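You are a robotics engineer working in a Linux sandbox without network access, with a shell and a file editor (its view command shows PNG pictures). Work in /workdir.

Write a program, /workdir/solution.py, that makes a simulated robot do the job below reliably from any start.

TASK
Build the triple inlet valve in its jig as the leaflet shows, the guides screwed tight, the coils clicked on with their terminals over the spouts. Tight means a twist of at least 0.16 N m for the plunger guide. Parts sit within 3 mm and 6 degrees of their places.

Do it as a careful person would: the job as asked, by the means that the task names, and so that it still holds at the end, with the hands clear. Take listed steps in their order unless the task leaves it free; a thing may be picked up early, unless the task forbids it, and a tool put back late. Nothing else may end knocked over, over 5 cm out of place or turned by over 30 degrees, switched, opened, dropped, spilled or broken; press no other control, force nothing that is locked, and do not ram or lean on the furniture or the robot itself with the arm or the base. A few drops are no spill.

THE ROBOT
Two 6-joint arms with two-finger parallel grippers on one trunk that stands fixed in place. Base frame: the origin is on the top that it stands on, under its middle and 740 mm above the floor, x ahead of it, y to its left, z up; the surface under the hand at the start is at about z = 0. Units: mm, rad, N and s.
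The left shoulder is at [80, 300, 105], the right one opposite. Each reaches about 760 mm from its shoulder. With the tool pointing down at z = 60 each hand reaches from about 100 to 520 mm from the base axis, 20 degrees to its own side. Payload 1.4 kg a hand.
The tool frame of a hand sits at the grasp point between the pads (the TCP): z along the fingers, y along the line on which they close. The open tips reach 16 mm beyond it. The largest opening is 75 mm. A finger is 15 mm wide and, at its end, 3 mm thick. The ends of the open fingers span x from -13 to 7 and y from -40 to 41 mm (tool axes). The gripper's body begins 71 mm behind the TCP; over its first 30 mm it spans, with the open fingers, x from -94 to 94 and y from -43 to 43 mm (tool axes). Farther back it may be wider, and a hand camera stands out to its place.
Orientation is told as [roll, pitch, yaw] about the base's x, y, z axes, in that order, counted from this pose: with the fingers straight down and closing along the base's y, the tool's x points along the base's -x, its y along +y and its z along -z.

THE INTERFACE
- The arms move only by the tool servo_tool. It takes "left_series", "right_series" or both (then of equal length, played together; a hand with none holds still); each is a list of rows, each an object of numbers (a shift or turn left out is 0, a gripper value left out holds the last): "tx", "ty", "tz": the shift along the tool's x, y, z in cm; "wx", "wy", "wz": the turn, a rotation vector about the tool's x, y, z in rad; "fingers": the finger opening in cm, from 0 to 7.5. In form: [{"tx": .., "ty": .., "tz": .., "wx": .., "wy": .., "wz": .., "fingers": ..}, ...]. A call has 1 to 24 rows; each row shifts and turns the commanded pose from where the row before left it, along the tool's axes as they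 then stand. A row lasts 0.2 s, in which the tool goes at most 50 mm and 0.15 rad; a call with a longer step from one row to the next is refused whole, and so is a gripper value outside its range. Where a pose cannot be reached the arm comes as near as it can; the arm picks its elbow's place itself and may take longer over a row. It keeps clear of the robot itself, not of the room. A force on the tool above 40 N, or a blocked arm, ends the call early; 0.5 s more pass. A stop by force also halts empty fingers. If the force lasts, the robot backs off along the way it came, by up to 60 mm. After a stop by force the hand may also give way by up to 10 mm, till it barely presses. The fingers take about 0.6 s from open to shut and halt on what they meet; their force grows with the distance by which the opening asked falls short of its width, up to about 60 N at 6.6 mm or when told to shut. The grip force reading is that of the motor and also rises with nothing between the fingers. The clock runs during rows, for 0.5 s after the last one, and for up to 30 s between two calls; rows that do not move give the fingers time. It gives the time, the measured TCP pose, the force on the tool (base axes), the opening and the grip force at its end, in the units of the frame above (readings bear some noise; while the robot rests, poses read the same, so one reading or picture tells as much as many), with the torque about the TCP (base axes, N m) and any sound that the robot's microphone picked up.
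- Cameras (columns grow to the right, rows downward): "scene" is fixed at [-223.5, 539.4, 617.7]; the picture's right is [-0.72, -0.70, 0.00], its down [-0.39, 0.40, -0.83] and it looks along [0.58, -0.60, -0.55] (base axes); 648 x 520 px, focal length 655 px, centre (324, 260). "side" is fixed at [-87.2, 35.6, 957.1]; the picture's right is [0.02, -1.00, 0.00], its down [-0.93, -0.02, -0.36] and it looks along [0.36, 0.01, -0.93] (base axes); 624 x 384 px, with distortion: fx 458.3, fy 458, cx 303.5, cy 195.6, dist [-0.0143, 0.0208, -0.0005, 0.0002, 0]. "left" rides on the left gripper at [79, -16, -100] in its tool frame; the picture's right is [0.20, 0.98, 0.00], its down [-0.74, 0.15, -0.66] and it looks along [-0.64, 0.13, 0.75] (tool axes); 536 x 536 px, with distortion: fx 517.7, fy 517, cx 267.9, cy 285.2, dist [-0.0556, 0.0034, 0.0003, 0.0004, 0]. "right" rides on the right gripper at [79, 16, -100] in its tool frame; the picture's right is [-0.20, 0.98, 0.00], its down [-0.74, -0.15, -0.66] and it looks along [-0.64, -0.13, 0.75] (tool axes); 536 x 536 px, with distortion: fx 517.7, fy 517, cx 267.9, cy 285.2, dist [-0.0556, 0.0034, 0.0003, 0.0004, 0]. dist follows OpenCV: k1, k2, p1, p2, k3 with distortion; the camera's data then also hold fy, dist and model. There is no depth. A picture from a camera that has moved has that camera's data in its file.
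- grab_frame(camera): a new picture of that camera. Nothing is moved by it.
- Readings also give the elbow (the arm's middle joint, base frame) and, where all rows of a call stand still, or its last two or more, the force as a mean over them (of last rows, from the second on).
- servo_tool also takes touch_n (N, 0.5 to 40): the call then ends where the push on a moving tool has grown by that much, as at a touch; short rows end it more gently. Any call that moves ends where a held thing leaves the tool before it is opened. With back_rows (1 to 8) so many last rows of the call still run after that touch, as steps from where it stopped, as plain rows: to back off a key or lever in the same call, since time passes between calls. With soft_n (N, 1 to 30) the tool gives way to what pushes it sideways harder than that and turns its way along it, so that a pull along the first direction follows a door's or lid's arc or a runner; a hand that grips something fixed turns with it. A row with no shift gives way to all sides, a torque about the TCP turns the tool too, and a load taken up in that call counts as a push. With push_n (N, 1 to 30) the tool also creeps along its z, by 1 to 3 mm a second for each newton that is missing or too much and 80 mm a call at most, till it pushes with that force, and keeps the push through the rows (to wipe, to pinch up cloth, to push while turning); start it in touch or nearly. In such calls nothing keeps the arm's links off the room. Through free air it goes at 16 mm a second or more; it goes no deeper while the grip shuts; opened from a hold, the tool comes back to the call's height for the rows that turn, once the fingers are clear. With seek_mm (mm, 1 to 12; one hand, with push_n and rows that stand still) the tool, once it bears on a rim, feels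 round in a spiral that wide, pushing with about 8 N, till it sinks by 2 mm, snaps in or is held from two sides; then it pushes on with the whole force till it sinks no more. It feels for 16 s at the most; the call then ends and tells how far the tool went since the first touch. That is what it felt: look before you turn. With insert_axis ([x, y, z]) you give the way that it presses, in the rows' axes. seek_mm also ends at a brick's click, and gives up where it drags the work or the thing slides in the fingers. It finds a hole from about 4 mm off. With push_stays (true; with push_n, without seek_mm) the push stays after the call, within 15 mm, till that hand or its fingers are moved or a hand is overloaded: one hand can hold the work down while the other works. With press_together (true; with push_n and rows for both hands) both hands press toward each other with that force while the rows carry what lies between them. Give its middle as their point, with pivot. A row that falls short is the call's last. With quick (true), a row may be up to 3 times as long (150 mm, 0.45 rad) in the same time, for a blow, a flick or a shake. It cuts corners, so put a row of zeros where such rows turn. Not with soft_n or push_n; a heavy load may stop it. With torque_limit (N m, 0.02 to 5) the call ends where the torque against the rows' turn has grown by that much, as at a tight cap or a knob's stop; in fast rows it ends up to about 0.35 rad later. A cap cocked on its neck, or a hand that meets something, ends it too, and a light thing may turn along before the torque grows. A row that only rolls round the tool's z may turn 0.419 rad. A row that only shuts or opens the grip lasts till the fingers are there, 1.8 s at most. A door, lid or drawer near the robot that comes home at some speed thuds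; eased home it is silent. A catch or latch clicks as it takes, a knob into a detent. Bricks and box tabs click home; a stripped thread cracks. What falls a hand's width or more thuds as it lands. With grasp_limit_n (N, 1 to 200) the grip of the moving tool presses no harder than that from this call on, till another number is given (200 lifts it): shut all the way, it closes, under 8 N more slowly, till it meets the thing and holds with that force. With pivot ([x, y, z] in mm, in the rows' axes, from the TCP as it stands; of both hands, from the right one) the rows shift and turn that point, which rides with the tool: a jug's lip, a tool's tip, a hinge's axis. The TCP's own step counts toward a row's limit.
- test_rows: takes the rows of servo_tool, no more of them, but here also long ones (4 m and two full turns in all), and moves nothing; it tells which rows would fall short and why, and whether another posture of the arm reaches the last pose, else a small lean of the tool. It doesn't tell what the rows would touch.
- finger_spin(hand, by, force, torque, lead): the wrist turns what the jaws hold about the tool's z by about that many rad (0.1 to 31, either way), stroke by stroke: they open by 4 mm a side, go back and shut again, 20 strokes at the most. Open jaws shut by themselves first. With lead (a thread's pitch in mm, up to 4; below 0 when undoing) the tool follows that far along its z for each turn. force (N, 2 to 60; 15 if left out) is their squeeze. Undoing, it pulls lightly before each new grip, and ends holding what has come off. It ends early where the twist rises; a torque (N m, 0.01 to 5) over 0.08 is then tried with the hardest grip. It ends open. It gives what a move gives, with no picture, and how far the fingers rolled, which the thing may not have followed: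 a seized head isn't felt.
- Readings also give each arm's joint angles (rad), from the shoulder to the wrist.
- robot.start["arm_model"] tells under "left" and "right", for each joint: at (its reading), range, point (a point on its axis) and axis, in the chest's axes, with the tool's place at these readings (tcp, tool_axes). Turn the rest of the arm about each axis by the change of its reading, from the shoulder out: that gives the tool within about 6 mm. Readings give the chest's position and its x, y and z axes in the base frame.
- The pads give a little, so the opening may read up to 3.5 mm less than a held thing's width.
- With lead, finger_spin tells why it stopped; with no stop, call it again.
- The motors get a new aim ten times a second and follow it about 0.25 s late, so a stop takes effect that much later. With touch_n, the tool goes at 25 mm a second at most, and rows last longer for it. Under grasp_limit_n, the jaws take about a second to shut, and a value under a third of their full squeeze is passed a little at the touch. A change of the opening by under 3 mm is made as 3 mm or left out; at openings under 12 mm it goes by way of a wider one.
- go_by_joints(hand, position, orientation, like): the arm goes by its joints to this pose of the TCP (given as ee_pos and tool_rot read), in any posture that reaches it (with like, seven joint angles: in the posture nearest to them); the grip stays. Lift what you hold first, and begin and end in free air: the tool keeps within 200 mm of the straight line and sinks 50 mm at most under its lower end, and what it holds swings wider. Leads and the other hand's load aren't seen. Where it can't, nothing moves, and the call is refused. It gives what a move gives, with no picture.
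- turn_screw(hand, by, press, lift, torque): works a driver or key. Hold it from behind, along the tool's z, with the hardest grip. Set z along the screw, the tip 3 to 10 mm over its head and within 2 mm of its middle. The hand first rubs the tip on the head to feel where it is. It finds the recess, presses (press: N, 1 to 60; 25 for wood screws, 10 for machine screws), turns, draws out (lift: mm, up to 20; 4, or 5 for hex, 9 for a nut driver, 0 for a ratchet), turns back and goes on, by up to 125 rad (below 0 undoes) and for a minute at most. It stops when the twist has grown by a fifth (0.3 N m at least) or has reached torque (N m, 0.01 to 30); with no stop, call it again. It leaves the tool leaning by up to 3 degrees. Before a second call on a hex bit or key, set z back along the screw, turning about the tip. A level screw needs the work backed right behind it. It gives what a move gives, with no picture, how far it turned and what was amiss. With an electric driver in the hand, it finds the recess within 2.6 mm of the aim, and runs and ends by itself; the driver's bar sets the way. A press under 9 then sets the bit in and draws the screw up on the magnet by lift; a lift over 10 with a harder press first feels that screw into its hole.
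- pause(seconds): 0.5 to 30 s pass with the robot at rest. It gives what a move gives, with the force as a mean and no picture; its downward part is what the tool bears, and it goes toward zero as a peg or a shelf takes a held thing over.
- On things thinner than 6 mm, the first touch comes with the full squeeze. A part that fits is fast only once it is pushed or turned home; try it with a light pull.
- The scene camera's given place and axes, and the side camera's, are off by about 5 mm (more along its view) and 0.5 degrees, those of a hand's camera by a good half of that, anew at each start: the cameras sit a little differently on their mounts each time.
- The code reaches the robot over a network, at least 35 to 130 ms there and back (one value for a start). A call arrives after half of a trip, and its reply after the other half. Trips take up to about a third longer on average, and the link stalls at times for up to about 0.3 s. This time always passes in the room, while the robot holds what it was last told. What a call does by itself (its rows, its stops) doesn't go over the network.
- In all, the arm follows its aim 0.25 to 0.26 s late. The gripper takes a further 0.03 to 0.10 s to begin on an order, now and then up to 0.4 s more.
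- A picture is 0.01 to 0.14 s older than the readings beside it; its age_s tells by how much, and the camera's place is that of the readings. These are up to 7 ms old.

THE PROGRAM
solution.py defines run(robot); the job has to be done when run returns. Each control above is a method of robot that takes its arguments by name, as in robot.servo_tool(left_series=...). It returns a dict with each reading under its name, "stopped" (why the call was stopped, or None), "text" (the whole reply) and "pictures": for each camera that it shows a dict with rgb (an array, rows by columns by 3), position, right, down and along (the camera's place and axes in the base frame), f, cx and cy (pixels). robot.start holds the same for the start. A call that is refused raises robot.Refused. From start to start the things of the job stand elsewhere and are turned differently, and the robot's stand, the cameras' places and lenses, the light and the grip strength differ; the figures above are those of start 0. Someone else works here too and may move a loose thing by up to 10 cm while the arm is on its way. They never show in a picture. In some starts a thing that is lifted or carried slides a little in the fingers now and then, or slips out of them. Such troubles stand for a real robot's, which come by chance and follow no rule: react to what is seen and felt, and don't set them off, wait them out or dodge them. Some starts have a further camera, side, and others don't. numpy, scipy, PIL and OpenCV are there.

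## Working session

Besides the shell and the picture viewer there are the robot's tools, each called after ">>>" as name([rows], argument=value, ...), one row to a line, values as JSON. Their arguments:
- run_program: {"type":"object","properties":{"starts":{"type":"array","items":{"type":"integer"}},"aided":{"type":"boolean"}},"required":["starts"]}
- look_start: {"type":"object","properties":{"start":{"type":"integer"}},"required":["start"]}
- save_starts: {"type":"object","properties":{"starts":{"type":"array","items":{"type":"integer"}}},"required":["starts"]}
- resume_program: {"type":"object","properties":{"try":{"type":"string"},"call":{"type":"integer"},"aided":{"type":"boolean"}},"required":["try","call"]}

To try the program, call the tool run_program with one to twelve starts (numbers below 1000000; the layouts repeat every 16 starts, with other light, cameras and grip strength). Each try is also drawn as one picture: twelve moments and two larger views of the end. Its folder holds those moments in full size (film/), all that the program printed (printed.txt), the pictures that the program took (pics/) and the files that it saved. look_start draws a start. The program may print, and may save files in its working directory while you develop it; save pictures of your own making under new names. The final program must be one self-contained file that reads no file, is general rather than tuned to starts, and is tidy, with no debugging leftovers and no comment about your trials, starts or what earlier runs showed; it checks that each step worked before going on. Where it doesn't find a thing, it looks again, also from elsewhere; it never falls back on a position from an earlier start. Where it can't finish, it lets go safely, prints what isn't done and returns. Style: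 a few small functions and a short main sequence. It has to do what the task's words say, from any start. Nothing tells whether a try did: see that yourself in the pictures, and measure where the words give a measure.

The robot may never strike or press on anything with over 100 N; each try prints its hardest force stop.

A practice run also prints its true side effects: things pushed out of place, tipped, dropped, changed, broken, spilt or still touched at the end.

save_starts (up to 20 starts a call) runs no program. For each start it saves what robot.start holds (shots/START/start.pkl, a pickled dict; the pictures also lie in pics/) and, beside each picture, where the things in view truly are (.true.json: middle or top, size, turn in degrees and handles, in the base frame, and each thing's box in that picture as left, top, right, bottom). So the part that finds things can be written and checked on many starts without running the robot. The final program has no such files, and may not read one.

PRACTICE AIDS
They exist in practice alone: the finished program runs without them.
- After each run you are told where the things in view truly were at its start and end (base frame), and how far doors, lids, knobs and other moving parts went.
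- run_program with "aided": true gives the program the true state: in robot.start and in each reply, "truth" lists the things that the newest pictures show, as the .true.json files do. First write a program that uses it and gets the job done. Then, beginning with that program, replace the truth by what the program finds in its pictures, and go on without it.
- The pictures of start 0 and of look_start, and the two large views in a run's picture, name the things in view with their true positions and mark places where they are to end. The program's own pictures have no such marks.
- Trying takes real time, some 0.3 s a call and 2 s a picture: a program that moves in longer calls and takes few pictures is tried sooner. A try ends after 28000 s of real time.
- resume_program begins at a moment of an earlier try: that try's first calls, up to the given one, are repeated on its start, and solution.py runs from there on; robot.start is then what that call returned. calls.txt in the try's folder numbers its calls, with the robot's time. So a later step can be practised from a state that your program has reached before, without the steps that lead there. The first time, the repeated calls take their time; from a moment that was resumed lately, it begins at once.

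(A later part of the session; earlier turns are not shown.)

```bash
cd /workdir && for s in 504 536 440; do echo == $s; grep -n -E "TROUBLE|^.{0,20} *(pick|reach_for|close_on|set_down|free_hands)|>>" runs/054_start$s/log.txt | cut -c1-190 | head -50; done
```

```text
== 504
166:[ 158   337s]    !! TROUBLE in search_at : a place on the table cannot be seen
191:[ 176   367s]    !! TROUBLE in search_at : a place on the table cannot be seen
193:[ 176   367s]    !! TROUBLE in search_at : a place on the table cannot be seen
210:[ 187   388s]    !! TROUBLE in search_at : a place on the table cannot be seen
226:[ 200   406s]    !! TROUBLE in search_at : a place on the table cannot be seen
240:[ 209   425s]    !! TROUBLE in search_at : a place on the table cannot be seen
242:[ 209   425s]    !! TROUBLE in search_at : a place on the table cannot be seen
244:[ 209   425s]    !! TROUBLE in search_at : a place on the table cannot be seen
252:[ 213   428s]    !! TROUBLE in search_at : a place on the table cannot be seen
266:[ 223   452s]    !! TROUBLE in search_at : a place on the table cannot be seen
268:[ 223   452s]    !! TROUBLE in search_at : a place on the table cannot be seen
270:[ 223   452s]    !! TROUBLE in search_at : a place on the table cannot be seen
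276:[ 226   457s]    !! TROUBLE in search_at : a place on the table cannot be seen
282:[ 229   464s]    !! TROUBLE in search_at : a place on the table cannot be seen
292:[ 240   479s]    !! TROUBLE in search_at : a place on the table cannot be seen
294:[ 240   479s]    !! TROUBLE in search_at : a place on the table cannot be seen
304:[ 247   493s]    !! TROUBLE in search_at : a place on the table cannot be seen
306:[ 247   493s]    !! TROUBLE in search_at : a place on the table cannot be seen
316:[ 256   512s]    !! TROUBLE in search_at : a place on the table cannot be seen
318:[ 256   512s]    !! TROUBLE in search_at : a place on the table cannot be seen
320:[ 256   512s]    !! TROUBLE in search_at : a place on the table cannot be seen
326:[ 260   519s]    !! TROUBLE in search_at : a place on the table cannot be seen
328:[ 260   519s]    !! TROUBLE in search_at : a place on the table cannot be seen
330:[ 260   519s]    !! TROUBLE in search_at : a place on the table cannot be seen
332:[ 260   519s]    !! TROUBLE in search_at : a place on the table cannot be seen
334:[ 260   519s]    !! TROUBLE in search_at : a place on the table cannot be seen
347:[ 270   531s]    !! TROUBLE in search_at : a place on the table cannot be seen
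349:[ 270   531s]    !! TROUBLE in search_at : a place on the table cannot be seen
351:[ 270   531s]    !! TROUBLE in search_at : a place on the table cannot be seen
361:[ 278   538s]    !! TROUBLE in search_at : a place on the table cannot be seen
363:[ 278   538s]    !! TROUBLE in search_at : a place on the table cannot be seen
372:[ 285   548s]    !! TROUBLE in search_at : a place on the table cannot be seen
374:[ 285   548s]    !! TROUBLE in search_at : a place on the table cannot be seen
384:[ 289   554s]    !! TROUBLE in search_at : a place on the table cannot be seen
386:[ 289   554s]    !! TROUBLE in search_at : a place on the table cannot be seen
388:[ 289   554s]    !! TROUBLE in search_at : a place on the table cannot be seen
390:[ 289   554s]    !! TROUBLE in search_at : a place on the table cannot be seen
392:[ 289   555s]    !! TROUBLE in search_at : a place on the table cannot be seen
402:[ 293   560s]    !! TROUBLE in search_at : a place on the table cannot be seen
408:[ 295   564s]    !! TROUBLE in search_at : a place on the table cannot be seen
410:[ 295   564s]    !! TROUBLE in search_at : a place on the table cannot be seen
412:[ 295   564s]    !! TROUBLE in search_at : a place on the table cannot be seen
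420:[ 299   568s]    !! TROUBLE in search_at : a place on the table cannot be seen
481:[ 341   633s]    !! TROUBLE in search_at : a place on the table cannot be seen
483:[ 341   633s]    !! TROUBLE in search_at : a place on the table cannot be seen
485:[ 341   633s]    !! TROUBLE in search_at : a place on the table cannot be seen
487:[ 341   633s]    !! TROUBLE in search_at : a place on the table cannot be seen
489:[ 341   633s]    !! TROUBLE in search_at : a place on the table cannot be seen
491:[ 341   633s]    !! TROUBLE in search_at : a place on the table cannot be seen
493:[ 341   633s]    !! TROUBLE in search_at : a place on the table cannot be seen
== 536
101:[ 100   215s]    !! TROUBLE in search_at : a place on the table cannot be seen
119:[ 112   240s]  pick right diaphragm@[  4. 230.  10.]
120:[ 112   240s]   reach_for right diaphragm@[  4. 230.  10.]
128:[ 122   263s]    !! TROUBLE in reach_for : there is no free way for the arm
129:[ 122   263s]   !! TROUBLE in pick : there is no free way for the arm
130:[ 122   263s]  !! TROUBLE in fetch : there is no free way for the arm
131:[ 122   263s] free_hands
135:[ 123   265s]  pick left diaphragm@[  4. 230.  10.]
136:[ 123   265s]   reach_for left diaphragm@[  4. 230.  10.]
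150:[ 136   283s]    !! TROUBLE in reach_for : there is no free way for the arm
151:[ 136   283s]   !! TROUBLE in pick : there is no free way for the arm
152:[ 136   283s]  !! TROUBLE in fetch : there is no free way for the arm
153:[ 136   283s] free_hands
156:[ 136   284s]  pick right diaphragm@[  4. 230.  10.]
157:[ 136   284s]   reach_for right diaphragm@[  4. 230.  10.]
175:[ 153   301s]    !! TROUBLE in reach_for : there is no free way for the arm
176:[ 153   301s]   !! TROUBLE in pick : there is no free way for the arm
177:[ 153   301s]  !! TROUBLE in fetch : there is no free way for the arm
178:[ 153   301s] free_hands
182:[ 154   304s]  pick right diaphragm@[  4. 230.  10.]
183:[ 154   304s]   reach_for right diaphragm@[  4. 230.  10.]
191:[ 164   318s]    !! TROUBLE in reach_for : the hand is held up over the diaphragm
192:[ 164   318s]   !! TROUBLE in pick : the hand is held up over the diaphragm
193:[ 164   318s]  !! TROUBLE in fetch : the hand is held up over the diaphragm
194:[ 164   318s] free_hands
199:[ 167   324s]  pick right diaphragm@[  4. 230.  10.]
200:[ 167   324s]   reach_for right diaphragm@[  4. 230.  10.]
206:[ 174   330s]       >> servo_tool {} None right hand out of reach, approached as far as the arm can: row 1 (row 1: the arm would meet the robot's body; short by 17.0 mm and 0.035 rad)
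207:[ 175   331s]    !! TROUBLE in reach_for : the hand could not go where it should
208:[ 175   331s]   !! TROUBLE in pick : the hand could not go where it should
209:[ 175   331s]  !! TROUBLE in fetch : the hand could not go where it should
210:[ 175   331s] free_hands
215:[ 178   337s]  pick left diaphragm@[  5. 230.  10.]
216:[ 178   337s]   reach_for left diaphragm@[  5. 230.  10.]
238:[ 201   357s]    !! TROUBLE in reach_for : there is no free way for the arm
239:[ 201   357s]   !! TROUBLE in pick : there is no free way for the arm
240:[ 201   357s]  !! TROUBLE in fetch : there is no free way for the arm
241:[ 201   357s] free_hands
245:[ 202   360s]  pick left diaphragm@[  5. 230.  10.]
246:[ 202   360s]   reach_for left diaphragm@[  5. 230.  10.]
270:[ 225   379s]    !! TROUBLE in reach_for : there is no free way for the arm
271:[ 225   379s]   !! TROUBLE in pick : there is no free way for the arm
272:[ 225   379s]  !! TROUBLE in fetch : there is no free way for the arm
273:[ 225   379s] free_hands
276:[ 225   381s]  pick left diaphragm@[  5. 230.  10.]
277:[ 225   381s]   reach_for left diaphragm@[  5. 230.  10.]
300:[ 247   399s]    !! TROUBLE in reach_for : there is no free way for the arm
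301:[ 247   399s]   !! TROUBLE in pick : there is no free way for the arm
302:[ 247   399s]  !! TROUBLE in fetch : there is no free way for the arm
303:[ 247   399s] free_hands
== 440
142:[ 146   315s]    !! TROUBLE in search_at : a place on the table cannot be seen
167:[ 164   342s]    !! TROUBLE in search_at : a place on the table cannot be seen
169:[ 164   342s]    !! TROUBLE in search_at : a place on the table cannot be seen
183:[ 174   367s]    !! TROUBLE in search_at : a place on the table cannot be seen
189:[ 177   374s]    !! TROUBLE in search_at : a place on the table cannot be seen
199:[ 182   386s]    !! TROUBLE in search_at : a place on the table cannot be seen
201:[ 182   386s]    !! TROUBLE in search_at : a place on the table cannot be seen
203:[ 182   386s]    !! TROUBLE in search_at : a place on the table cannot be seen
217:[ 191   409s]    !! TROUBLE in search_at : a place on the table cannot be seen
237:[ 205   442s]  pick left diaphragm@[  4. 231.  10.]
238:[ 205   442s]   reach_for left diaphragm@[  4. 231.  10.]
249:[ 215   457s]    !! TROUBLE in reach_for : there is no free way for the arm
250:[ 215   457s]   !! TROUBLE in pick : there is no free way for the arm
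251:[ 215   457s]  !! TROUBLE in fetch : there is no free way for the arm
252:[ 215   457s] free_hands
256:[ 217   463s]  pick right diaphragm@[  4. 231.  10.]
257:[ 217   463s]   reach_for right diaphragm@[  4. 231.  10.]
272:[ 233   482s]    !! TROUBLE in reach_for : there is no free way for the arm
273:[ 233   482s]   !! TROUBLE in pick : there is no free way for the arm
274:[ 233   482s]  !! TROUBLE in fetch : there is no free way for the arm
275:[ 233   482s] free_hands
279:[ 234   484s]  pick right diaphragm@[  4. 231.  10.]
280:[ 234   484s]   reach_for right diaphragm@[  4. 231.  10.]
298:[ 254   505s]   close_on right diaphragm@[  5. 230.  10.]
303:[ 257   509s]    !! TROUBLE in close_on : the fingers did not close on the diaphragm
304:[ 257   509s]   !! TROUBLE in pick : the fingers did not close on the diaphragm
305:[ 257   509s]  !! TROUBLE in fetch : the fingers did not close on the diaphragm
306:[ 257   509s] free_hands
312:[ 261   513s]  pick left diaphragm@[  5. 230.  10.]
313:[ 261   513s]   reach_for left diaphragm@[  5. 230.  10.]
334:[ 284   532s]    !! TROUBLE in reach_for : there is no free way for the arm
335:[ 284   532s]   !! TROUBLE in pick : there is no free way for the arm
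336:[ 284   532s]  !! TROUBLE in fetch : there is no free way for the arm
337:[ 284   532s] free_hands
340:[ 284   533s]  pick left diaphragm@[  5. 230.  10.]
341:[ 284   533s]   reach_for left diaphragm@[  5. 230.  10.]
360:[ 302   545s]    !! TROUBLE in reach_for : there is no free way for the arm
361:[ 302   545s]   !! TROUBLE in pick : there is no free way for the arm
362:[ 302   545s]  !! TROUBLE in fetch : there is no free way for the arm
363:[ 302   545s] free_hands
367:[ 303   547s]  pick left diaphragm@[  5. 230.  10.]
368:[ 303   547s]   reach_for left diaphragm@[  5. 230.  10.]
390:[ 324   557s]    !! TROUBLE in reach_for : there is no free way for the arm
391:[ 324   557s]   !! TROUBLE in pick : there is no free way for the arm
392:[ 324   557s]  !! TROUBLE in fetch : there is no free way for the arm
393:[ 324   557s] free_hands
397:[ 325   560s]  pick right diaphragm@[  5. 230.  10.]
398:[ 325   560s]   reach_for right diaphragm@[  5. 230.  10.]
408:[ 337   573s]    !! TROUBLE in reach_for : the hand is held up over the diaphragm
409:[ 337   573s]   !! TROUBLE in pick : the hand is held up over the diaphragm
```

```bash
cd /workdir && cat src/g_room.py
```

```text
# ---------------------------------------------------------------- the work cell and the room in it

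def beads(a, b, radius, gap=None):
    """Spheres (x, y, z, radius) along a line."""
    centres = np.linspace(a, b, int(np.ceil(norm(np.subtract(a, b)) / (gap or radius))) + 1)
    return np.c_[centres, np.full(len(centres), radius)]


def moved(T, spheres):
    centres = apply(T, spheres[:, :3])
    return np.concatenate([centres, np.broadcast_to(spheres[:, 3:], centres.shape[:-1] + (1,))], -1)


def gaps_between(spheres, others):
    """For each row of `spheres` its least distance from `others` (one set, or one for each row)."""
    a, b = spheres[..., :3], others[..., :3]
    squares = (a ** 2).sum(-1)[..., None] + (b ** 2).sum(-1)[..., None, :] - 2 * a @ np.swapaxes(b, -1, -2)
    return (np.sqrt(squares.clip(0)) - spheres[..., 3:] - others[..., None, :, 3]).min((-1, -2))


def hand_spheres(arm, opening):
    camera = arm.mount[:3, 3] + (2, 0, -3)
    found = [beads((-44, 0, -112), (-44, 0, -130), 31), beads((-15, 0, -115), camera, 13), beads(camera, camera, 17)]
    found += [beads((x, -30, -84), (x, 30, -84), 14, 25) for x in (-80, -56, -32, -8)]
    for z, back, radius in ((14.3, -6, 1.7), (8, -11.5, 2.2), (0, -18.5, 3), (-11, -28, 4), (-24, -39, 6.5),
                            (-42, -54, 10), (-66, -94, 10)):
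        for y in (radius + opening / 2, -radius - opening / 2):
            found.append(beads((back + radius, y, z), (8 - radius, y, z), radius, 2.4 * radius + 2))
    return np.vstack(found)


LINKS = (beads((0, 0, -70), (15, 0, 0), 52), beads((45, 0, 0), (264, 0, 0), 36, 30),
         np.vstack([beads((0, 0, 0), (55, 0, 50), 52), beads((100, 0, 45), (252, 0, 0), 38)]),
         beads((10, 0, 30), (74, 0, 42), 38), beads((0, 0, 0), (20, 0, 0), 33))
POLE = np.vstack([beads((0, 0, 15), (0, 0, 40), 62), beads((0, 0, 75), (0, 0, 75), 48),
                  beads((-12, 0, 120), (-190, 0, 560), 30)])


def gaps_to_feet(cell, spheres):
    """Like gaps_between, for the boxes round the arms' feet that the robot's own guard keeps the hands out of."""
    feet = np.array([arm.chain.base * (1, 1, 0) for arm in cell.arms])
    beyond = abs(spheres[..., :3] - feet[:, None, None]) - (36, 108, 53)
    return (norm(beyond.clip(0)) + beyond.max(-1).clip(max=0) - spheres[..., 3] - 5).min((0, 2))


def link_spheres(frames):
    return [moved(T, spheres) for T, spheres in zip(frames, LINKS)]


def folded(arm, swing):
    """A tightly folded posture, swung outward, with the hand above everything on the table."""
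    return np.array([swing * np.sign(arm.chain.base[1]), -2.05, 2.0, 1.35, 0, 0])


def parked(arm):
    """The posture in which an arm leaves the most room to the other one."""
    return folded(arm, 50 * DEG) + (0, 0.38, -0.33, 0.1, 0, 0)


class Thing:
    """A thing and its pose: in the room, or in the tool's frame while an arm holds it."""

    def __init__(self, kind, at, cov, belief):
        self.kind, self.pose, self.source, self.belief = kind, at, at, belief
        self.holder, self.done, self.covers = None, False, []
        belief.add(self, cov)

    def correct(self, change):
        self.pose = self.pose @ step(change)

    def put(self, at, cov):
        self.pose = at
        self.belief.fade(self.slot, 0.0, cov)

    @property
    def world(self):
        return self.holder.tool @ self.pose if self.holder else self.pose

    @property
    def squashed(self):
        return self.kind.upright is DIAPHRAGM and self.holder is not None

    @property
    def parts(self):
        """The thing's model; rubber is squashed between the fingers."""
        if not self.squashed:
            return self.kind.parts
        squash, across = np.eye(4), self.pose[1, :3]
        squash[:3, :3] -= np.outer(across, across) * np.clip(1 - (self.holder.opening + 0.4) / 12, 0, 0.6)
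        return placed(squash, self.kind.parts)

    @property
    def stirs(self):
        """How the thing may have moved since its last picture: covariances, and how much better each has to fit."""
        if self.holder:
            to_thing, down = adjoint(inv(self.pose) @ shift(z=10)), np.r_[self.world[2, :3], 0, 0, 0]
            usual, pivoted = (to_thing @ cov @ to_thing.T for cov in
                              (spread(0.15, 0.08, 0.25, 0.15, 0.5, 0.3), spread(1.2, 0.6, 2, 1.2, 10, 2.4)))
            return [(usual, 1), (3 * usual + 25 * np.outer(down, down), 1.15), (pivoted, 1.4)]
        usual = spread(0.4, 0.4, 0.03, 0.05, 0.05, 0.3) * bool(self.kind.grips)
        return [(usual, 1), (64 * usual, 1.15)][:1 + (usual.any() and self.kind is not PLUNGER)]

    @property
    def middle(self):
        return apply(self.world, self.kind.middle)

    def distance(self, points):
        """How far points lie outside the thing, at the least."""
        points = apply(inv(self.world), np.atleast_2d(points))
        gaps = outside(self.kind.planes, points)
        near = gaps < 20
        gaps[near] = np.maximum(gaps[near], np.min([outside(planes, points[near]) for planes in self.kind.pieces], 0))
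        return gaps


UNKNOWN_HEIGHT = 35.0  # kept free over the table while parts are unaccounted for
STRAY_HEIGHT = 16.0  # kept free on every journey, as someone may have moved a part


class Cell:
    """The robot and everything that is known around it."""

    def __init__(self, robot):
        self.robot, self.belief, self.things = robot, Belief(), []
        self.arms = [Arm(robot, hand, self.belief) for hand in ("left", "right")]
        self.lost, self.hints, self.failures, self.results = [], [], [], {}
        self.floor, self.margins, self.dice = UNKNOWN_HEIGHT, 1.0, np.random.default_rng(0)

    def add(self, kind, at, cov):
        self.things.append(Thing(kind, at, cov, self.belief))
        return self.things[-1]

    def all(self, *kinds):
        return [thing for thing in self.things if thing.kind in kinds]

    def lose(self, thing):
        """Notes that a thing has to be looked for, near where it was last."""
        self.things.remove(thing)
        self.things, thing.done = self.things + thing.covers, False
        self.lost.append((thing.kind.upright, thing.middle * (1, 1, 0)))

    def other(self, arm):
        return self.arms[arm is self.arms[0]]

    def bounds(self):
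        """The corners of the space that is taken to be free of walls."""
        places = np.array([(0, -470, 0), (570, 470, 0)] + [t.middle for t in self.things if t.kind.grips])
        return np.r_[places.min(0)[:2] - (400, 135), self.floor], places.max(0) + (120, 135, 1000)


def clearance(cell, arm, q, opening, without=(), floor=0.0):
    """For an array of postures, the distances to what the robot guards, the other arm, the pole and the room."""
    frames, other = arm.frames(q), cell.other(arm)
    hand = hand_spheres(arm, opening)
    if arm.load and arm.load not in without:
        hand = np.vstack([hand, np.pad(apply(arm.load.pose, arm.load.kind.skin), ((0, 0), (0, 1)))])
    as_read, hand, links = moved(arm.chain.frames(q)[-1], hand), moved(frames[-1], hand), link_spheres(frames)
    spheres = np.concatenate([hand, *links[1:]], 1)
    resting = other.frames(parked(other))
    resting = np.vstack([*link_spheres(resting), moved(resting[-1], hand_spheres(other, 75)[::3] + (0, 0, 0, 10))])
    guarded = np.minimum(gaps_to_feet(cell, as_read), gaps_between(hand, np.concatenate(links[:2], 1)))
    to_robot = guarded, gaps_between(spheres, resting) - 10, gaps_between(spheres, POLE)
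    low, high = cell.bounds()
    low[2] = max(low[2], floor)
    least = (np.minimum(spheres[..., :3] - low, high - spheres[..., :3]) - spheres[..., 3:]).min((1, 2))
    owner, spheres = np.repeat(np.arange(len(q)), spheres.shape[1]), spheres.reshape(-1, 4)
    for thing in cell.things:
        if not thing.holder and thing not in without:
            near = np.flatnonzero(spheres[:, 2] - spheres[:, 3] < thing.middle[2] + thing.kind.size + 30)
            near = near[norm(spheres[near, :3] - thing.middle) - spheres[near, 3] < thing.kind.size + 30]
            gaps = thing.distance(spheres[near, :3]) - spheres[near, 3] - 8 * (thing.kind is LEAFLET)
            np.minimum.at(least, owner[near], gaps)
    return np.array([*to_robot, least])


def pose_costs(cell, arm, tools, opening, rise=0.0, without=(), margin=2.5):
    """How awkward each tool pose is, with the way up from it; infinite where it cannot be taken."""
    flat = tools.reshape(-1, 4, 4)
    q = np.array([arm.solve(shift(z=z) @ flat) for z in ((0, rise / 2, rise) if rise else (0,))])
    leeway, room = arm.chain.leeway(q).min(0), np.zeros((len(flat), 4))
    able = np.flatnonzero(leeway > 0.03)
    for some in np.array_split(able, len(able) // 300 + 1) if len(able) else ():
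        room[some] = np.min([clearance(cell, arm, row[some], opening, without) for row in q], 0).T
    costs = (((0.22 - leeway).clip(0) / 0.1) ** 2 + norm((np.add(margin, (9, 7, 12, 9)) - room).clip(0) / 3) ** 2
             + 12 * (1 + flat[:, 2, 2]) + 0.15 * q[0, :, 5] ** 2
             + sum(cost * np.exp(-(norm(q - posture).min(0) / near) ** 2) for posture, near, cost in arm.shunned))
    return np.where((room + (5, 0, 0, 0)).min(1) > margin, costs, np.inf).reshape(tools.shape[:-2])


def is_refused(cell, arm, path):
    """Whether the robot's own guard would stop an arm on this way; notes if the way is cramped."""
    corners, shares = [arm.q, *path], np.sin(np.linspace(0, np.pi / 2, 24 // len(path) + 1)[1:, None]) ** 2
    q = np.vstack([a + shares * (b - a) for a, b in zip(corners, corners[1:])])
    arm.is_cramped = clearance(cell, arm, q, arm.opening)[:3].min() < 35
    return arm.meets_itself(q)


def routes(cell, arm, goal):
    """Yields ever longer ways to the goal that are well clear of everything, from lazily checked road maps."""
    ends = np.array([arm.q, goal])
    cramped = clearance(cell, arm, ends, arm.opening, floor=STRAY_HEIGHT)[:, None] - 3

    def roomy(q):
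        wanted = np.min(cramped + 55 * norm(q[:, None, :5] - ends[:, :5]), -1).clip(max=8 + 16 * cell.margins)
        in_range = arm.chain.leeway(q) > min(arm.chain.leeway(ends).min() - 0.01, 0.02)
        return in_range & (clearance(cell, arm, q, arm.opening, floor=STRAY_HEIGHT) > wanted).all(0)

    for count, scatter in ((0, 0), (60, 0.15), (150, 0.35), (250, 0.7)):
        nodes = arm.q + cell.dice.uniform(-0.4, 1.4, (count, 1)).clip(0, 1) * (goal - arm.q)
        nodes += scatter * (cell.dice.normal(size=(count, 6)) - (0, 0.6, 0.3, 0, 0, 0))
        nodes = np.vstack([ends, nodes[roomy(nodes)] if count else nodes])
        lengths, checked = norm(nodes[:, None] - nodes) + 0.3, set()
        for _ in range(250):
            before = dijkstra(lengths, indices=1, return_predecessors=True)[1]
            if before[0] < 0:
                break
            route = [0]
            while route[-1] != 1:
                route.append(before[route[-1]])
            for a, b in zip(route, route[1:]):
                if (a, b) not in checked and not roomy(np.linspace(*nodes[[a, b]], int(lengths[a, b] / 0.04))).all():
                    break
                checked.add((a, b))
            else:
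                yield nodes[route[1:]]
                a, b = route[:2] if is_refused(cell, arm, nodes[route[1:2]]) else route[-2:]
            lengths[a, b] = lengths[b, a] = 0


def go_to(cell, arm, goal, sink=0.0):
    """Takes an arm to a posture from which its hand can go straight down by `sink`."""
    bottom = arm.solve(shift(z=-sink) @ arm.frames(goal)[-1])
    onward = [bottom + arm.led(np.trunc((bottom - goal) / 0.02))] if sink else []
    for path in itertools.islice(routes(cell, arm, goal), 12 * (arm.chain.leeway(goal) > -0.02)):
        if not is_refused(cell, arm, [*path, *onward]):
            if not all(arm.follow([q]) for q in path):
                raise Trouble("the arm was stopped on its way")
            return
    arm.shunned += [(goal, 0.33, 3), (goal, 0.025, 25 * (1 - cell.margins))]
    raise Unreachable("there is no free way for the arm")


def travel(cell, arm, goal, sink=0.0):
    """Like go_to, with the other arm parked first."""
    other = cell.other(arm)
    if norm(other.q - parked(other)) > 0.15:
        go_to(cell, other, parked(other))
    if norm(arm.q - goal) > 0.01:
        go_to(cell, arm, goal, sink)
```

```bash
cd /workdir && for s in 440 584 616 648 504 488 520 536; do echo == $s; sed 's/^\[[^]]*\] *//' runs/054_start$s/log.txt | awk '/^pick/{on=1} on' | awk '/^pick/{printf "\n%s %s:",$2,$3} /^fingers/{printf " F%s",$2} /^test_rows/{k=$0; sub(/; short.*/,"",k); sub(/test_rows +/,"",k); sub(/: the arm would meet the /,"",k); sub(/robot.s body/,"b",k); sub(/other arm/,"o",k); printf " %s",k} /^see diaph/{printf " SEE"} /^glide/{printf " G"} /out of reach/{printf " OOR"} /^close_on/{printf " CLOSE"} /^set_down/{printf " SETDOWN"} /TROUBLE in pick/{sub(/.* : /,""); printf " !%s",$0}' | sed 's/row //g' | cut -c1-170 | head -14; echo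; done
```

```text
== 440

left diaphragm@[: F75 23b 19b 20b 20b 19b 23b ok 23b ok !there is no free way for the arm ok
right diaphragm@[: F22.5 18b 21b ok 16b 19b 18b 18b 20b 20b 21b 18b 21b 20b !there is no free way for the arm F75
right diaphragm@[: F20.25 23b 23b ok 24b ok ok ok ok SEE ok G SEE 1b ok G CLOSE SEE 1b F0 !the fingers did not close on the diaphragm F21 ok F75
left diaphragm@[: F75 ok ok ok 23b ok 20b ok 20b ok 23b ok 23b 23b 23b 24b 23b 24b 23b 23b !there is no free way for the arm
left diaphragm@[: F19.125 17b ok 20b ok 18b ok 18b ok 17b 16b 18b 18b 19b ok 19b 18b 18b !there is no free way for the arm F75
left diaphragm@[: F18.5625 15b ok 15b ok 15b 16b ok 16b ok 16b ok 11b ok 17b 15b ok 15b 16b ok 15b !there is no free way for the arm F75
right diaphragm@[: F18.28125 ok ok 5b 5b ok SEE ok G !the hand is held up over the diaphragm F21 ok F75
left diaphragm@[: F18.28125 ok ok 15b 15b ok 14b ok 16b 15b ok 15b ok 15b 15b 15b 15b 16b 15b !there is no free way for the arm F75
right diaphragm@[: F18.140625 22b ok 24b ok 11b !there is no free way for the arm F75
left diaphragm@[: F18.0703125 14b ok 18b ok 19b ok 19b ok 19b ok 10b ok 18b ok 18b ok 17b ok 18b ok 15b ok 19b !there is no free way for the arm F75
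left diaphragm@[: F75 ok ok ok ok SEE ok G SEE ok ok ok G CLOSE SEE ok F18 F0 ok G ok G SEE SETDOWN ok ok ok ok SEE ok G ok G F21 ok G

== 584

left diaphragm@[: F75 22b 22b 21b ok 21b 22b 21b 22b !there is no free way for the arm
left diaphragm@[: F75 21b ok 21b ok 22b 21b 21b 22b 22b ok 22b ok 22b 22b ok 22b 22b !there is no free way for the arm
right diaphragm@[: F20.25 20b ok 21b 20b 19b ok 20b 20b ok 20b 21b 21b 20b 21b 21b !there is no free way for the arm F75
right diaphragm@[: F19.125 ok ok ok SEE 2b ok G SEE 1b 1b 4b ok G CLOSE SEE 1b F0 !the fingers did not close on the diaphragm F21 ok F75
left diaphragm@[: F75 ok ok ok 17b 17b 17b 17b 17b 19b ok 22b ok 21b ok 22b ok 21b ok 22b ok 22b !there is no free way for the arm
right diaphragm@[: F18.5625 23b 23b ok 23b ok 23b ok 23b 23b 23b 23b ok 22b 23b 22b 23b !there is no free way for the arm F75
left diaphragm@[: F75 ok ok ok ok SEE ok G SEE ok ok ok G CLOSE SEE F18 F0 ok G ok G SEE SETDOWN ok ok ok ok SEE ok G ok G F21 ok G
left diaphragm@[268.: F18.28125 SEE G SEE G CLOSE SEE F0 G SEE SETDOWN SEE G G F21 G
right diaphragm@[: F18.28125 SEE G SEE G CLOSE SEE F0 G SEE SETDOWN SEE G G F21 G

== 616

left diaphragm@[: F75 22b ok 23b ok 21b 22b ok 22b ok 22b ok 19b !there is no free way for the arm
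left diaphragm@[: F75 21b 21b 22b 22b 21b 22b ok 23b !there is no free way for the arm
right diaphragm@[: F20.25 ok ok 6b 6b ok SEE 3b ok G SEE 1b 2b ok G CLOSE SEE 1b F0 !the fingers did not close on the diaphragm F21 ok F75
right diaphragm@[: F20.25 ok ok SEE ok G SEE ok ok ok ok ok G CLOSE SEE 1b F0 !the fingers did not close on the diaphragm F21 ok F75
left diaphragm@[: F20.25 ok ok ok 14b ok 15b ok 15b 15b ok 16b ok 12b 15b 15b 14b 15b 15b 16b !there is no free way for the arm F75
left diaphragm@[: F75 ok ok ok SEE ok G SEE ok ok ok G CLOSE SEE F18 F0 ok G ok G SEE SETDOWN ok ok ok ok SEE ok G ok G F21 ok G

== 648

left diaphragm@[: F75 23b 22b 22b 22b 23b 22b 22b !there is no free way for the arm
right diaphragm@[: F22.5 19b 23b ok 22b 23b 20b 20b ok ok ok SEE ok G !the hand is held up over the diaphragm ok F75
right diaphragm@[: F22.5 ok ok ok SEE ok G SEE 1b 2b 4b ok G CLOSE SEE 1b F0 !the fingers did not close on the diaphragm F21 ok F75
left diaphragm@[: F75 ok ok ok ok 22b 22b 22b 23b 23b 23b 23b 23b 23b ok 23b 23b 23b !there is no free way for the arm
left diaphragm@[: F20.25 18b ok 19b ok 19b ok 18b ok 18b ok 18b ok 18b ok 16b 18b 20b 18b !there is no free way for the arm F75
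left diaphragm@[: F19.125 13b ok 15b 12b ok 15b ok 14b ok 15b ok 15b ok 16b 15b 14b ok 14b 15b !there is no free way for the arm F75
left diaphragm@[: F18.5625 15b ok 15b 15b ok 17b ok 18b 17b ok 18b 15b 16b 16b 16b 16b !there is no free way for the arm F75
left diaphragm@[: F18.28125 16b ok 16b ok 17b 18b ok 18b ok 16b 16b 16b ok 16b 16b ok 16b 18b !there is no free way for the arm F75
left diaphragm@[: F75 ok ok ok ok ok SEE ok G SEE ok ok G CLOSE SEE F18 F0 ok G ok G SEE SETDOWN 9b ok ok ok ok SEE ok G ok G F21 ok G

== 504

left diaphragm@[: F75 23b 23b 23b 23b 23b 23b ok 24b ok !there is no free way for the arm
right diaphragm@[: F22.5 18b 17b 18b ok 18b 18b 18b 18b 18b 18b 18b 20b 18b !there is no free way for the arm F75
left diaphragm@[: F75 24b 23b ok 23b 23b ok 23b ok 24b 23b ok 23b ok 24b 24b !there is no free way for the arm
right diaphragm@[: F19.125 19b ok 21b ok 19b 20b ok !there is no free way for the arm F75
left diaphragm@[: F18.5625 15b 12b ok 18b 15b ok 16b ok 16b 16b 16b 17b 16b 17b ok 16b !there is no free way for the arm F75
right diaphragm@[: F18.28125 ok ok 6b 6b ok SEE ok G SEE ok ok G CLOSE SEE 1b F0 !the fingers did not close on the diaphragm F21 ok F75
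left diaphragm@[: F18.28125 ok ok ok ok ok ok ok SEE 4b 4b ok G SEE 1b 4b 4b ok G CLOSE SEE 1b F0 !the fingers did not close on the diaphragm F21 ok F75
right diaphragm@[: F18.28125 ok ok ok 18b 18b 20b 18b 18b 18b 19b 18b 18b 20b 19b 19b !there is no free way for the arm ok F75
right diaphragm@[: F18.140625 20b 22b 22b 19b 21b ok 21b ok 21b ok 21b 21b 20b 21b 19b !there is no free way for the arm F75
right diaphragm@[: F18.0703125 22b ok ok ok 8b 8b ok SEE ok OOR !the hand could not go where it should F21 ok F75
left diaphragm@[: F75 ok ok ok 22b 19b 19b 19b 22b ok 22b 22b 22b ok 22b ok 22b ok 22b 22b !there is no free way for the arm ok

== 488

left diaphragm@[: F75 23b ok 23b ok 23b ok !there is no free way for the arm
left diaphragm@[: F75 22b ok 23b ok 23b ok 23b ok 23b ok 23b ok 23b 23b 23b ok 23b 23b 23b !there is no free way for the arm
right diaphragm@[: F20.25 23b ok 12o 22b 20b 22b 22b 22b ok 22b 22b 23b ok 21b 20b !there is no free way for the arm F75
right diaphragm@[: F19.125 23b ok 24b ok 23b ok 8b 24b 12b ok ok 8b 8b ok SEE 3b ok G SEE 1b 3b 3b 3b OOR !the hand could not go where it should ok F75
right diaphragm@[: F19.125 18b ok 18b ok 18b ok 18b ok 18b ok 18b ok 18b ok 18b ok 18b ok 18b ok 20b ok 20b !there is no free way for the arm ok F75
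left diaphragm@[: F18.5625 ok ok ok 15b ok 16b ok 12b ok 16b ok 16b ok 15b ok 16b ok 18b 15b 16b 15b 16b !there is no free way for the arm F75
left diaphragm@[: F18.28125 15b ok 18b ok 20b ok 18b ok 20b ok 20b ok 17b ok 18b ok 18b ok 17b 20b ok 20b !there is no free way for the arm F75
left diaphragm@[: F75 5b 20b ok ok ok ok ok SEE ok G SEE ok ok ok G CLOSE SEE F18 F0 ok G ok G SEE SETDOWN ok ok ok SEE ok G ok G F21 ok G

== 520

left diaphragm@[: F75 23b ok 23b ok 23b 23b !there is no free way for the arm
left diaphragm@[: F75 23b 20b 20b 20b 20b 23b 23b 23b ok 23b 23b 23b 23b !there is no free way for the arm
right diaphragm@[: F20.25 ok ok 12b 12b ok SEE ok G !the hand is held up over the diaphragm ok F75
right diaphragm@[: F20.25 ok ok SEE 1b ok G SEE 1b 1b ok G CLOSE SEE 1b F0 !the fingers did not close on the diaphragm F21 ok F75
left diaphragm@[: F20.25 ok ok 3b 3b ok ok 20b ok 20b ok 19b 18b ok 18b ok 20b ok 18b 19b 18b 18b 20b ok 20b !there is no free way for the arm F75
left diaphragm@[: F19.125 14b ok 16b 13b ok 16b ok 16b 15b 16b 16b ok 16b 16b ok 16b 16b !there is no free way for the arm F75
left diaphragm@[: F18.5625 16b ok 15b ok 15b ok 16b ok 14b ok 17b 18b 18b ok 14b ok 16b 15b 16b !there is no free way for the arm F75
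left diaphragm@[: F75 ok ok ok SEE ok G SEE ok G CLOSE SEE F18 F0 ok G ok G SEE SETDOWN ok ok ok SEE ok G ok G F21 ok G

== 536

right diaphragm@[: F27.0 ok ok ok 20b 18b 19b !there is no free way for the arm F75
left diaphragm@[: F75 22b 22b ok 22b ok 19b 22b ok 19b 21b 22b 22b !there is no free way for the arm
right diaphragm@[: F20.25 24b 23b 22b ok 24b 22b ok 23b ok 24b 23b 22b ok 22b 24b 23b !there is no free way for the arm F75
right diaphragm@[: F19.125 ok ok ok SEE ok G !the hand is held up over the diaphragm ok F75
right diaphragm@[: F19.125 ok ok SEE ok OOR !the hand could not go where it should ok F75
left diaphragm@[: F19.125 ok ok 15b ok 15b ok 16b ok 15b ok 15b 15b 16b 14b 16b 16b ok 15b ok 15b !there is no free way for the arm F75
left diaphragm@[: F75 21b ok 22b 22b ok 21b ok 22b ok 22b ok 22b ok 22b ok 22b ok 22b ok 22b ok 21b !there is no free way for the arm
left diaphragm@[: F18.28125 16b ok 15b ok 18b 18b 18b ok 16b ok 16b ok 18b ok 18b ok 18b ok 16b ok 16b !there is no free way for the arm F75
left diaphragm@[: F18.140625 16b ok 15b ok 14b ok 12b ok 15b ok 13b ok 14b ok 18b ok 18b 18b ok 18b ok 15b !there is no free way for the arm F75
left diaphragm@[: F75 10b ok ok ok 17b 17b 17b OOR !the arm was stopped on its way ok
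left diaphragm@[: F18.0703125 15b ok 3b 7b 15b ok 16b ok 17b ok 16b ok 18b ok 18b ok 18b ok 18b ok 18b ok 18b !there is no free way for the arm ok F75
```

```bash
cd /workdir && cat src/f_arm.py
```

```text
# ---------------------------------------------------------------- what is known, and how well

class Belief:
    """One Kalman filter over the errors of the arms' models and of the things' poses."""

    def __init__(self):
        self.cov, self.owners = np.zeros((0, 0)), []

    def add(self, owner, cov):
        owner.slot = np.arange(len(cov)) + len(self.cov)
        self.cov = block_diag(self.cov, cov)
        self.owners.append(owner)

    def fade(self, slot, kept, cov):
        """Keeps only a share of what was learnt of some errors; they tend to the covariance `cov`."""
        kept = np.broadcast_to(kept, len(slot))
        self.cov[slot] *= kept[:, None]
        self.cov[:, slot] *= kept
        self.cov[np.ix_(slot, slot)] += cov * (1 - np.outer(kept, kept))

    def learn(self, H, before, after, change):
        """A pose that depends on the errors by H, of covariance `before`, was measured."""
        gain = self.cov @ H.T @ np.linalg.inv(before)
        self.cov -= gain @ (before - after) @ gain.T
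        self.cov = (self.cov + self.cov.T) / 2
        for owner in self.owners:
            owner.correct(gain[owner.slot] @ change)

    def pin(self, owner):
        """Takes a pose as exact from now on, so that all else is known relative to it."""
        H = np.eye(len(self.cov))[owner.slot]
        self.learn(H, H @ self.cov @ H.T, 1e-10 * np.eye(6), np.zeros(6))


# ---------------------------------------------------------------- the arms

BAND = np.array([4.5, 14, 13, 8, 8, 8]) / 1000
PLAY = np.radians([0.15, 0, 0, 0, 0.12, 0.08])
SCATTER = np.array([1.8, 2.6, 2.6, 2.0, 2.0, 2.2]) / 1000
SUBSETS = np.array(list(itertools.product((0, 1), repeat=6))[1:])
DRIFT = np.diag(np.radians([0.1, 0.07, 0.07, 0.12, 0.12, 0.15]) ** 2)


def row_of(move):
    return dict(zip(("tx", "ty", "tz", "wx", "wy", "wz"), np.r_[move[:3] / 10, move[3:]].tolist()))


def rows_between(a, b):
    move = as_step(inv(a) @ b)
    n = int(max(norm(move[:3]) / 48, norm(move[3:]) / 0.145)) + 1
    return [row_of(np.r_[turn(-move[3:] * i / n)[:3, :3] @ move[:3], move[3:]] / n) for i in range(n)]


class Arm:
    """An arm, with a model of how its true pose differs from its readings."""

    def __init__(self, robot, hand, belief):
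        self.robot, self.hand, self.belief, self.chain = robot, hand, belief, Chain(robot.start, hand)
        self.errors = np.zeros((5, 6))
        self.offset, self.sag, self.drift, self.stand, self.flange = self.errors
        self.sag[3:5] = 0.42 * DEG
        belief.add(self, block_diag(np.eye(6) * (2.2 * DEG) ** 2, np.eye(6) * (0.2 * DEG) ** 2, DRIFT,
                                    spread(5, 5, 5, 1.5, 1.5, 1.5), spread(1.5, 1.5, 1.5, 0.6, 0.6, 0.6)))
        self.play, self.lead = np.zeros(6), np.outer((-0.8, 0.8), BAND)
        self.q = self.load = self.grip = None
        self.read(robot.start)
        self.command, self.snapped, self.is_cramped, self.shunned = self.told, False, False, []
        self.mount = inv(self.told) @ View(robot.start["pictures"][hand]).pose

    def correct(self, change):
        self.errors += change.reshape(5, 6)

    def read(self, reply):
        axes = Rotation.from_euler("xyz", reply[self.hand + "_tool_rot"]).as_matrix()
        self.told = pose(axes, reply[self.hand + "_ee_pos"]) @ DOWN
        self.opening, self.reply = reply[self.hand + "_width"], reply
        self.pass_through(self.chain.solve(self.told))

    def pass_through(self, q):
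        moved, self.q = (0 * q if self.q is None else q - self.q), q
        self.play = np.clip(self.play - moved, -PLAY, PLAY)
        kept = np.exp(-abs(moved) / 0.08 - norm(moved) / 0.5)
        self.drift *= kept
        self.belief.fade(self.slot[12:18], kept, DRIFT)

    def torques(self, q):
        """What the hand's weight puts on the joints (N m)."""
        points, axes = self.chain.joints(q)
        return -0.011 * np.cross(axes, apply(self.chain.frames(q)[-1], (-44, 0, -105)) - points)[:, 2]

    def slack(self, q):
        """True angles less read ones."""
        return self.offset + self.sag * self.torques(q) + self.drift + self.play

    def frames(self, q):
        """The true frames of links and tool at the readings q."""
        found = [step(self.stand) @ T for T in self.chain.frames(q + self.slack(self.q))]
        return found[:-1] + [found[-1] @ step(self.flange)]

    @property
    def tool(self):
        return self.frames(self.q)[-1]

    def solve(self, tools):
        """The readings at which the tool truly has these poses."""
        return self.chain.solve(inv(step(self.stand)) @ tools @ inv(step(self.flange))) - self.slack(self.q)

    def sensitivity(self):
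        """The tool's step for a change of each of the errors."""
        J = self.chain.jacobian(self.q + self.slack(self.q))
        return np.c_[J, J * self.torques(self.q), J, adjoint(inv(self.tool)), np.eye(6)]

    def call(self, rows, **options):
        """Runs some rows; tells whether they ran to their end."""
        self.read(self.robot.servo_tool(**{self.hand + "_series": rows}, **options))
        self.snapped |= "snap" in self.reply["text"]
        stopped, fell_short = self.reply["stopped"], "out of reach" in self.reply["text"]
        if stopped or fell_short:
            self.command = self.told
        if fell_short and not stopped:
            self.hold_still()
        return not (stopped or fell_short)

    def hold_still(self):
        """Commands the pose that the arm has, so that it is known again where the next rows begin."""
        place, axes, angles = (self.reply[self.hand + key] for key in ("_ee_pos", "_tool_rot", "_joint angles"))
        with contextlib.suppress(self.robot.Refused):
            self.read(self.robot.go_by_joints(hand=self.hand, position=place, orientation=axes, like=angles))

    def send(self, postures, then=(), **options):
        """Commands the postures one after the other, and then some plain rows."""
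        poses = [self.command, *self.chain.frames(np.array(postures))[-1]]
        rows, self.command = [row for a, b in zip(poses, poses[1:]) for row in rows_between(a, b)] + [*then], poses[-1]
        return all(self.call(rows[i:i + 24], **options) for i in range(0, len(rows), 24))

    def led(self, ways):
        """What a command has to run ahead of joints that move these ways, for their friction."""
        return np.where(ways > 0, self.lead[1], np.where(ways < 0, self.lead[0], self.lead.mean(0)))

    def meets_itself(self, commands):
        """Asks the robot, where the arm is cramped, whether it would refuse these commands."""
        if not self.is_cramped:
            return False
        some = np.linspace(0, len(commands) - 1, min(len(commands), 24)).round().astype(int)
        poses = [self.command, *self.chain.frames(np.array(commands)[some])[-1]]
        rows = [row_of(as_step(inv(a) @ b)) for a, b in zip(poses, poses[1:])]
        try:
            return "would meet" in self.robot.test_rows(**{self.hand + "_series": rows})["text"]
        except self.robot.Refused:
            return True

    def learn_lead(self, ways):
        lag = (self.chain.solve(self.command) - self.q).clip(-2.5 * BAND, 2.5 * BAND)
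        self.lead += 0.3 * (lag - self.lead) * [ways < 0, ways > 0]

    def follow(self, path, pace=32.0, free=True, **options):
        """Goes through the postures, by at most `pace` mm a row, easing in and out."""
        corners = np.array([self.q, *path])
        fine = np.vstack([np.linspace(a, b, 20, endpoint=False) for a, b in zip(corners, corners[1:])] + [path[-1]])
        places = self.chain.frames(fine)[-1][:, :3, 3]
        way = np.r_[0, np.cumsum(np.maximum(norm(np.diff(places, axis=0)), 290 * norm(np.diff(fine, axis=0))) + 1e-9)]
        n = int(way[-1] / pace) + 3
        marks = np.cumsum(np.minimum(np.arange(1, n + 1), np.arange(n, 0, -1)).clip(max=3))
        postures = np.transpose([np.interp(marks / marks[-1] * way[-1], way, angles) for angles in fine.T])
        moves = np.diff([self.q, *postures], axis=0)
        for least in (0.003, 0.02, np.inf):
            ways = moves * (abs(moves).sum(0) > least)
            commands = postures + self.led(ways)
            if not self.meets_itself(commands):
                break
        for q in postures[:-1] if free else ():
            self.pass_through(q)
        whole = self.send([*commands, commands[-1]], **options)
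        if whole and free:
            self.learn_lead(ways[-1])
        return whole

    def glide(self, goal, pace=12.0, free=True):
        """Moves the tool straight to a pose."""
        start, move = self.tool, as_step(inv(self.tool) @ goal)
        path = self.solve(np.array([start @ step(move * share) for share in np.linspace(0.25, 1, 4)]))
        if self.chain.leeway(path).min() < -0.025 or not self.follow(path, pace, free):
            raise Trouble("the hand could not go where it should")

    def settle(self, goal, across=0.5, along=1.0, point=(0, 0, 16), tries=8):
        """Nudges the fewest joints till a point of the tool is within these distances of its goal."""
        scale = np.array([across, across, along, 1.0 * DEG, 1.0 * DEG, 1.2 * DEG])
        kick = np.full(6, 0.4)
        for _ in range(tries):
            weigh = adjoint(shift(*-apply(self.tool, point)) @ self.tool) / scale[:, None]
            error, J = weigh @ as_step(inv(self.tool) @ goal), weigh @ self.chain.jacobian(self.q)
            if max(norm(error[:2]), *abs(error[2:])) < 1:
                break
            moves = np.linalg.pinv(J * SUBSETS[:, None]) @ error * SUBSETS
            move = moves[np.argmin(norm(moves @ J.T - error) ** 2 + SUBSETS @ (norm(J.T) * SCATTER) ** 2)]
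            ways, before = np.sign(move), self.q
            aim = before + move + ways * (PLAY + ways * self.play) + self.led(ways)
            nudge = [aim + ways * kick * BAND, aim, aim]
            if self.meets_itself(nudge) or not self.send(nudge):
                break
            self.learn_lead(ways)
            stuck = (self.q - before) * ways < np.minimum(abs(move) / 2, 0.002)
            kick = np.where(stuck, kick + 0.5, 0.4)

    def set_fingers(self, opening, squeeze=None):
        """Opens or shuts the fingers, with the joints unloaded so that they do not creep meanwhile."""
        rows = [{"fingers": max(opening, 0) / 10}, {"tx": 0.0}]
        options = {"grasp_limit_n": squeeze} if squeeze else {}
        if not self.send([self.q + self.led(0)] * 2, rows, **options):
            self.call(rows, **options)
```

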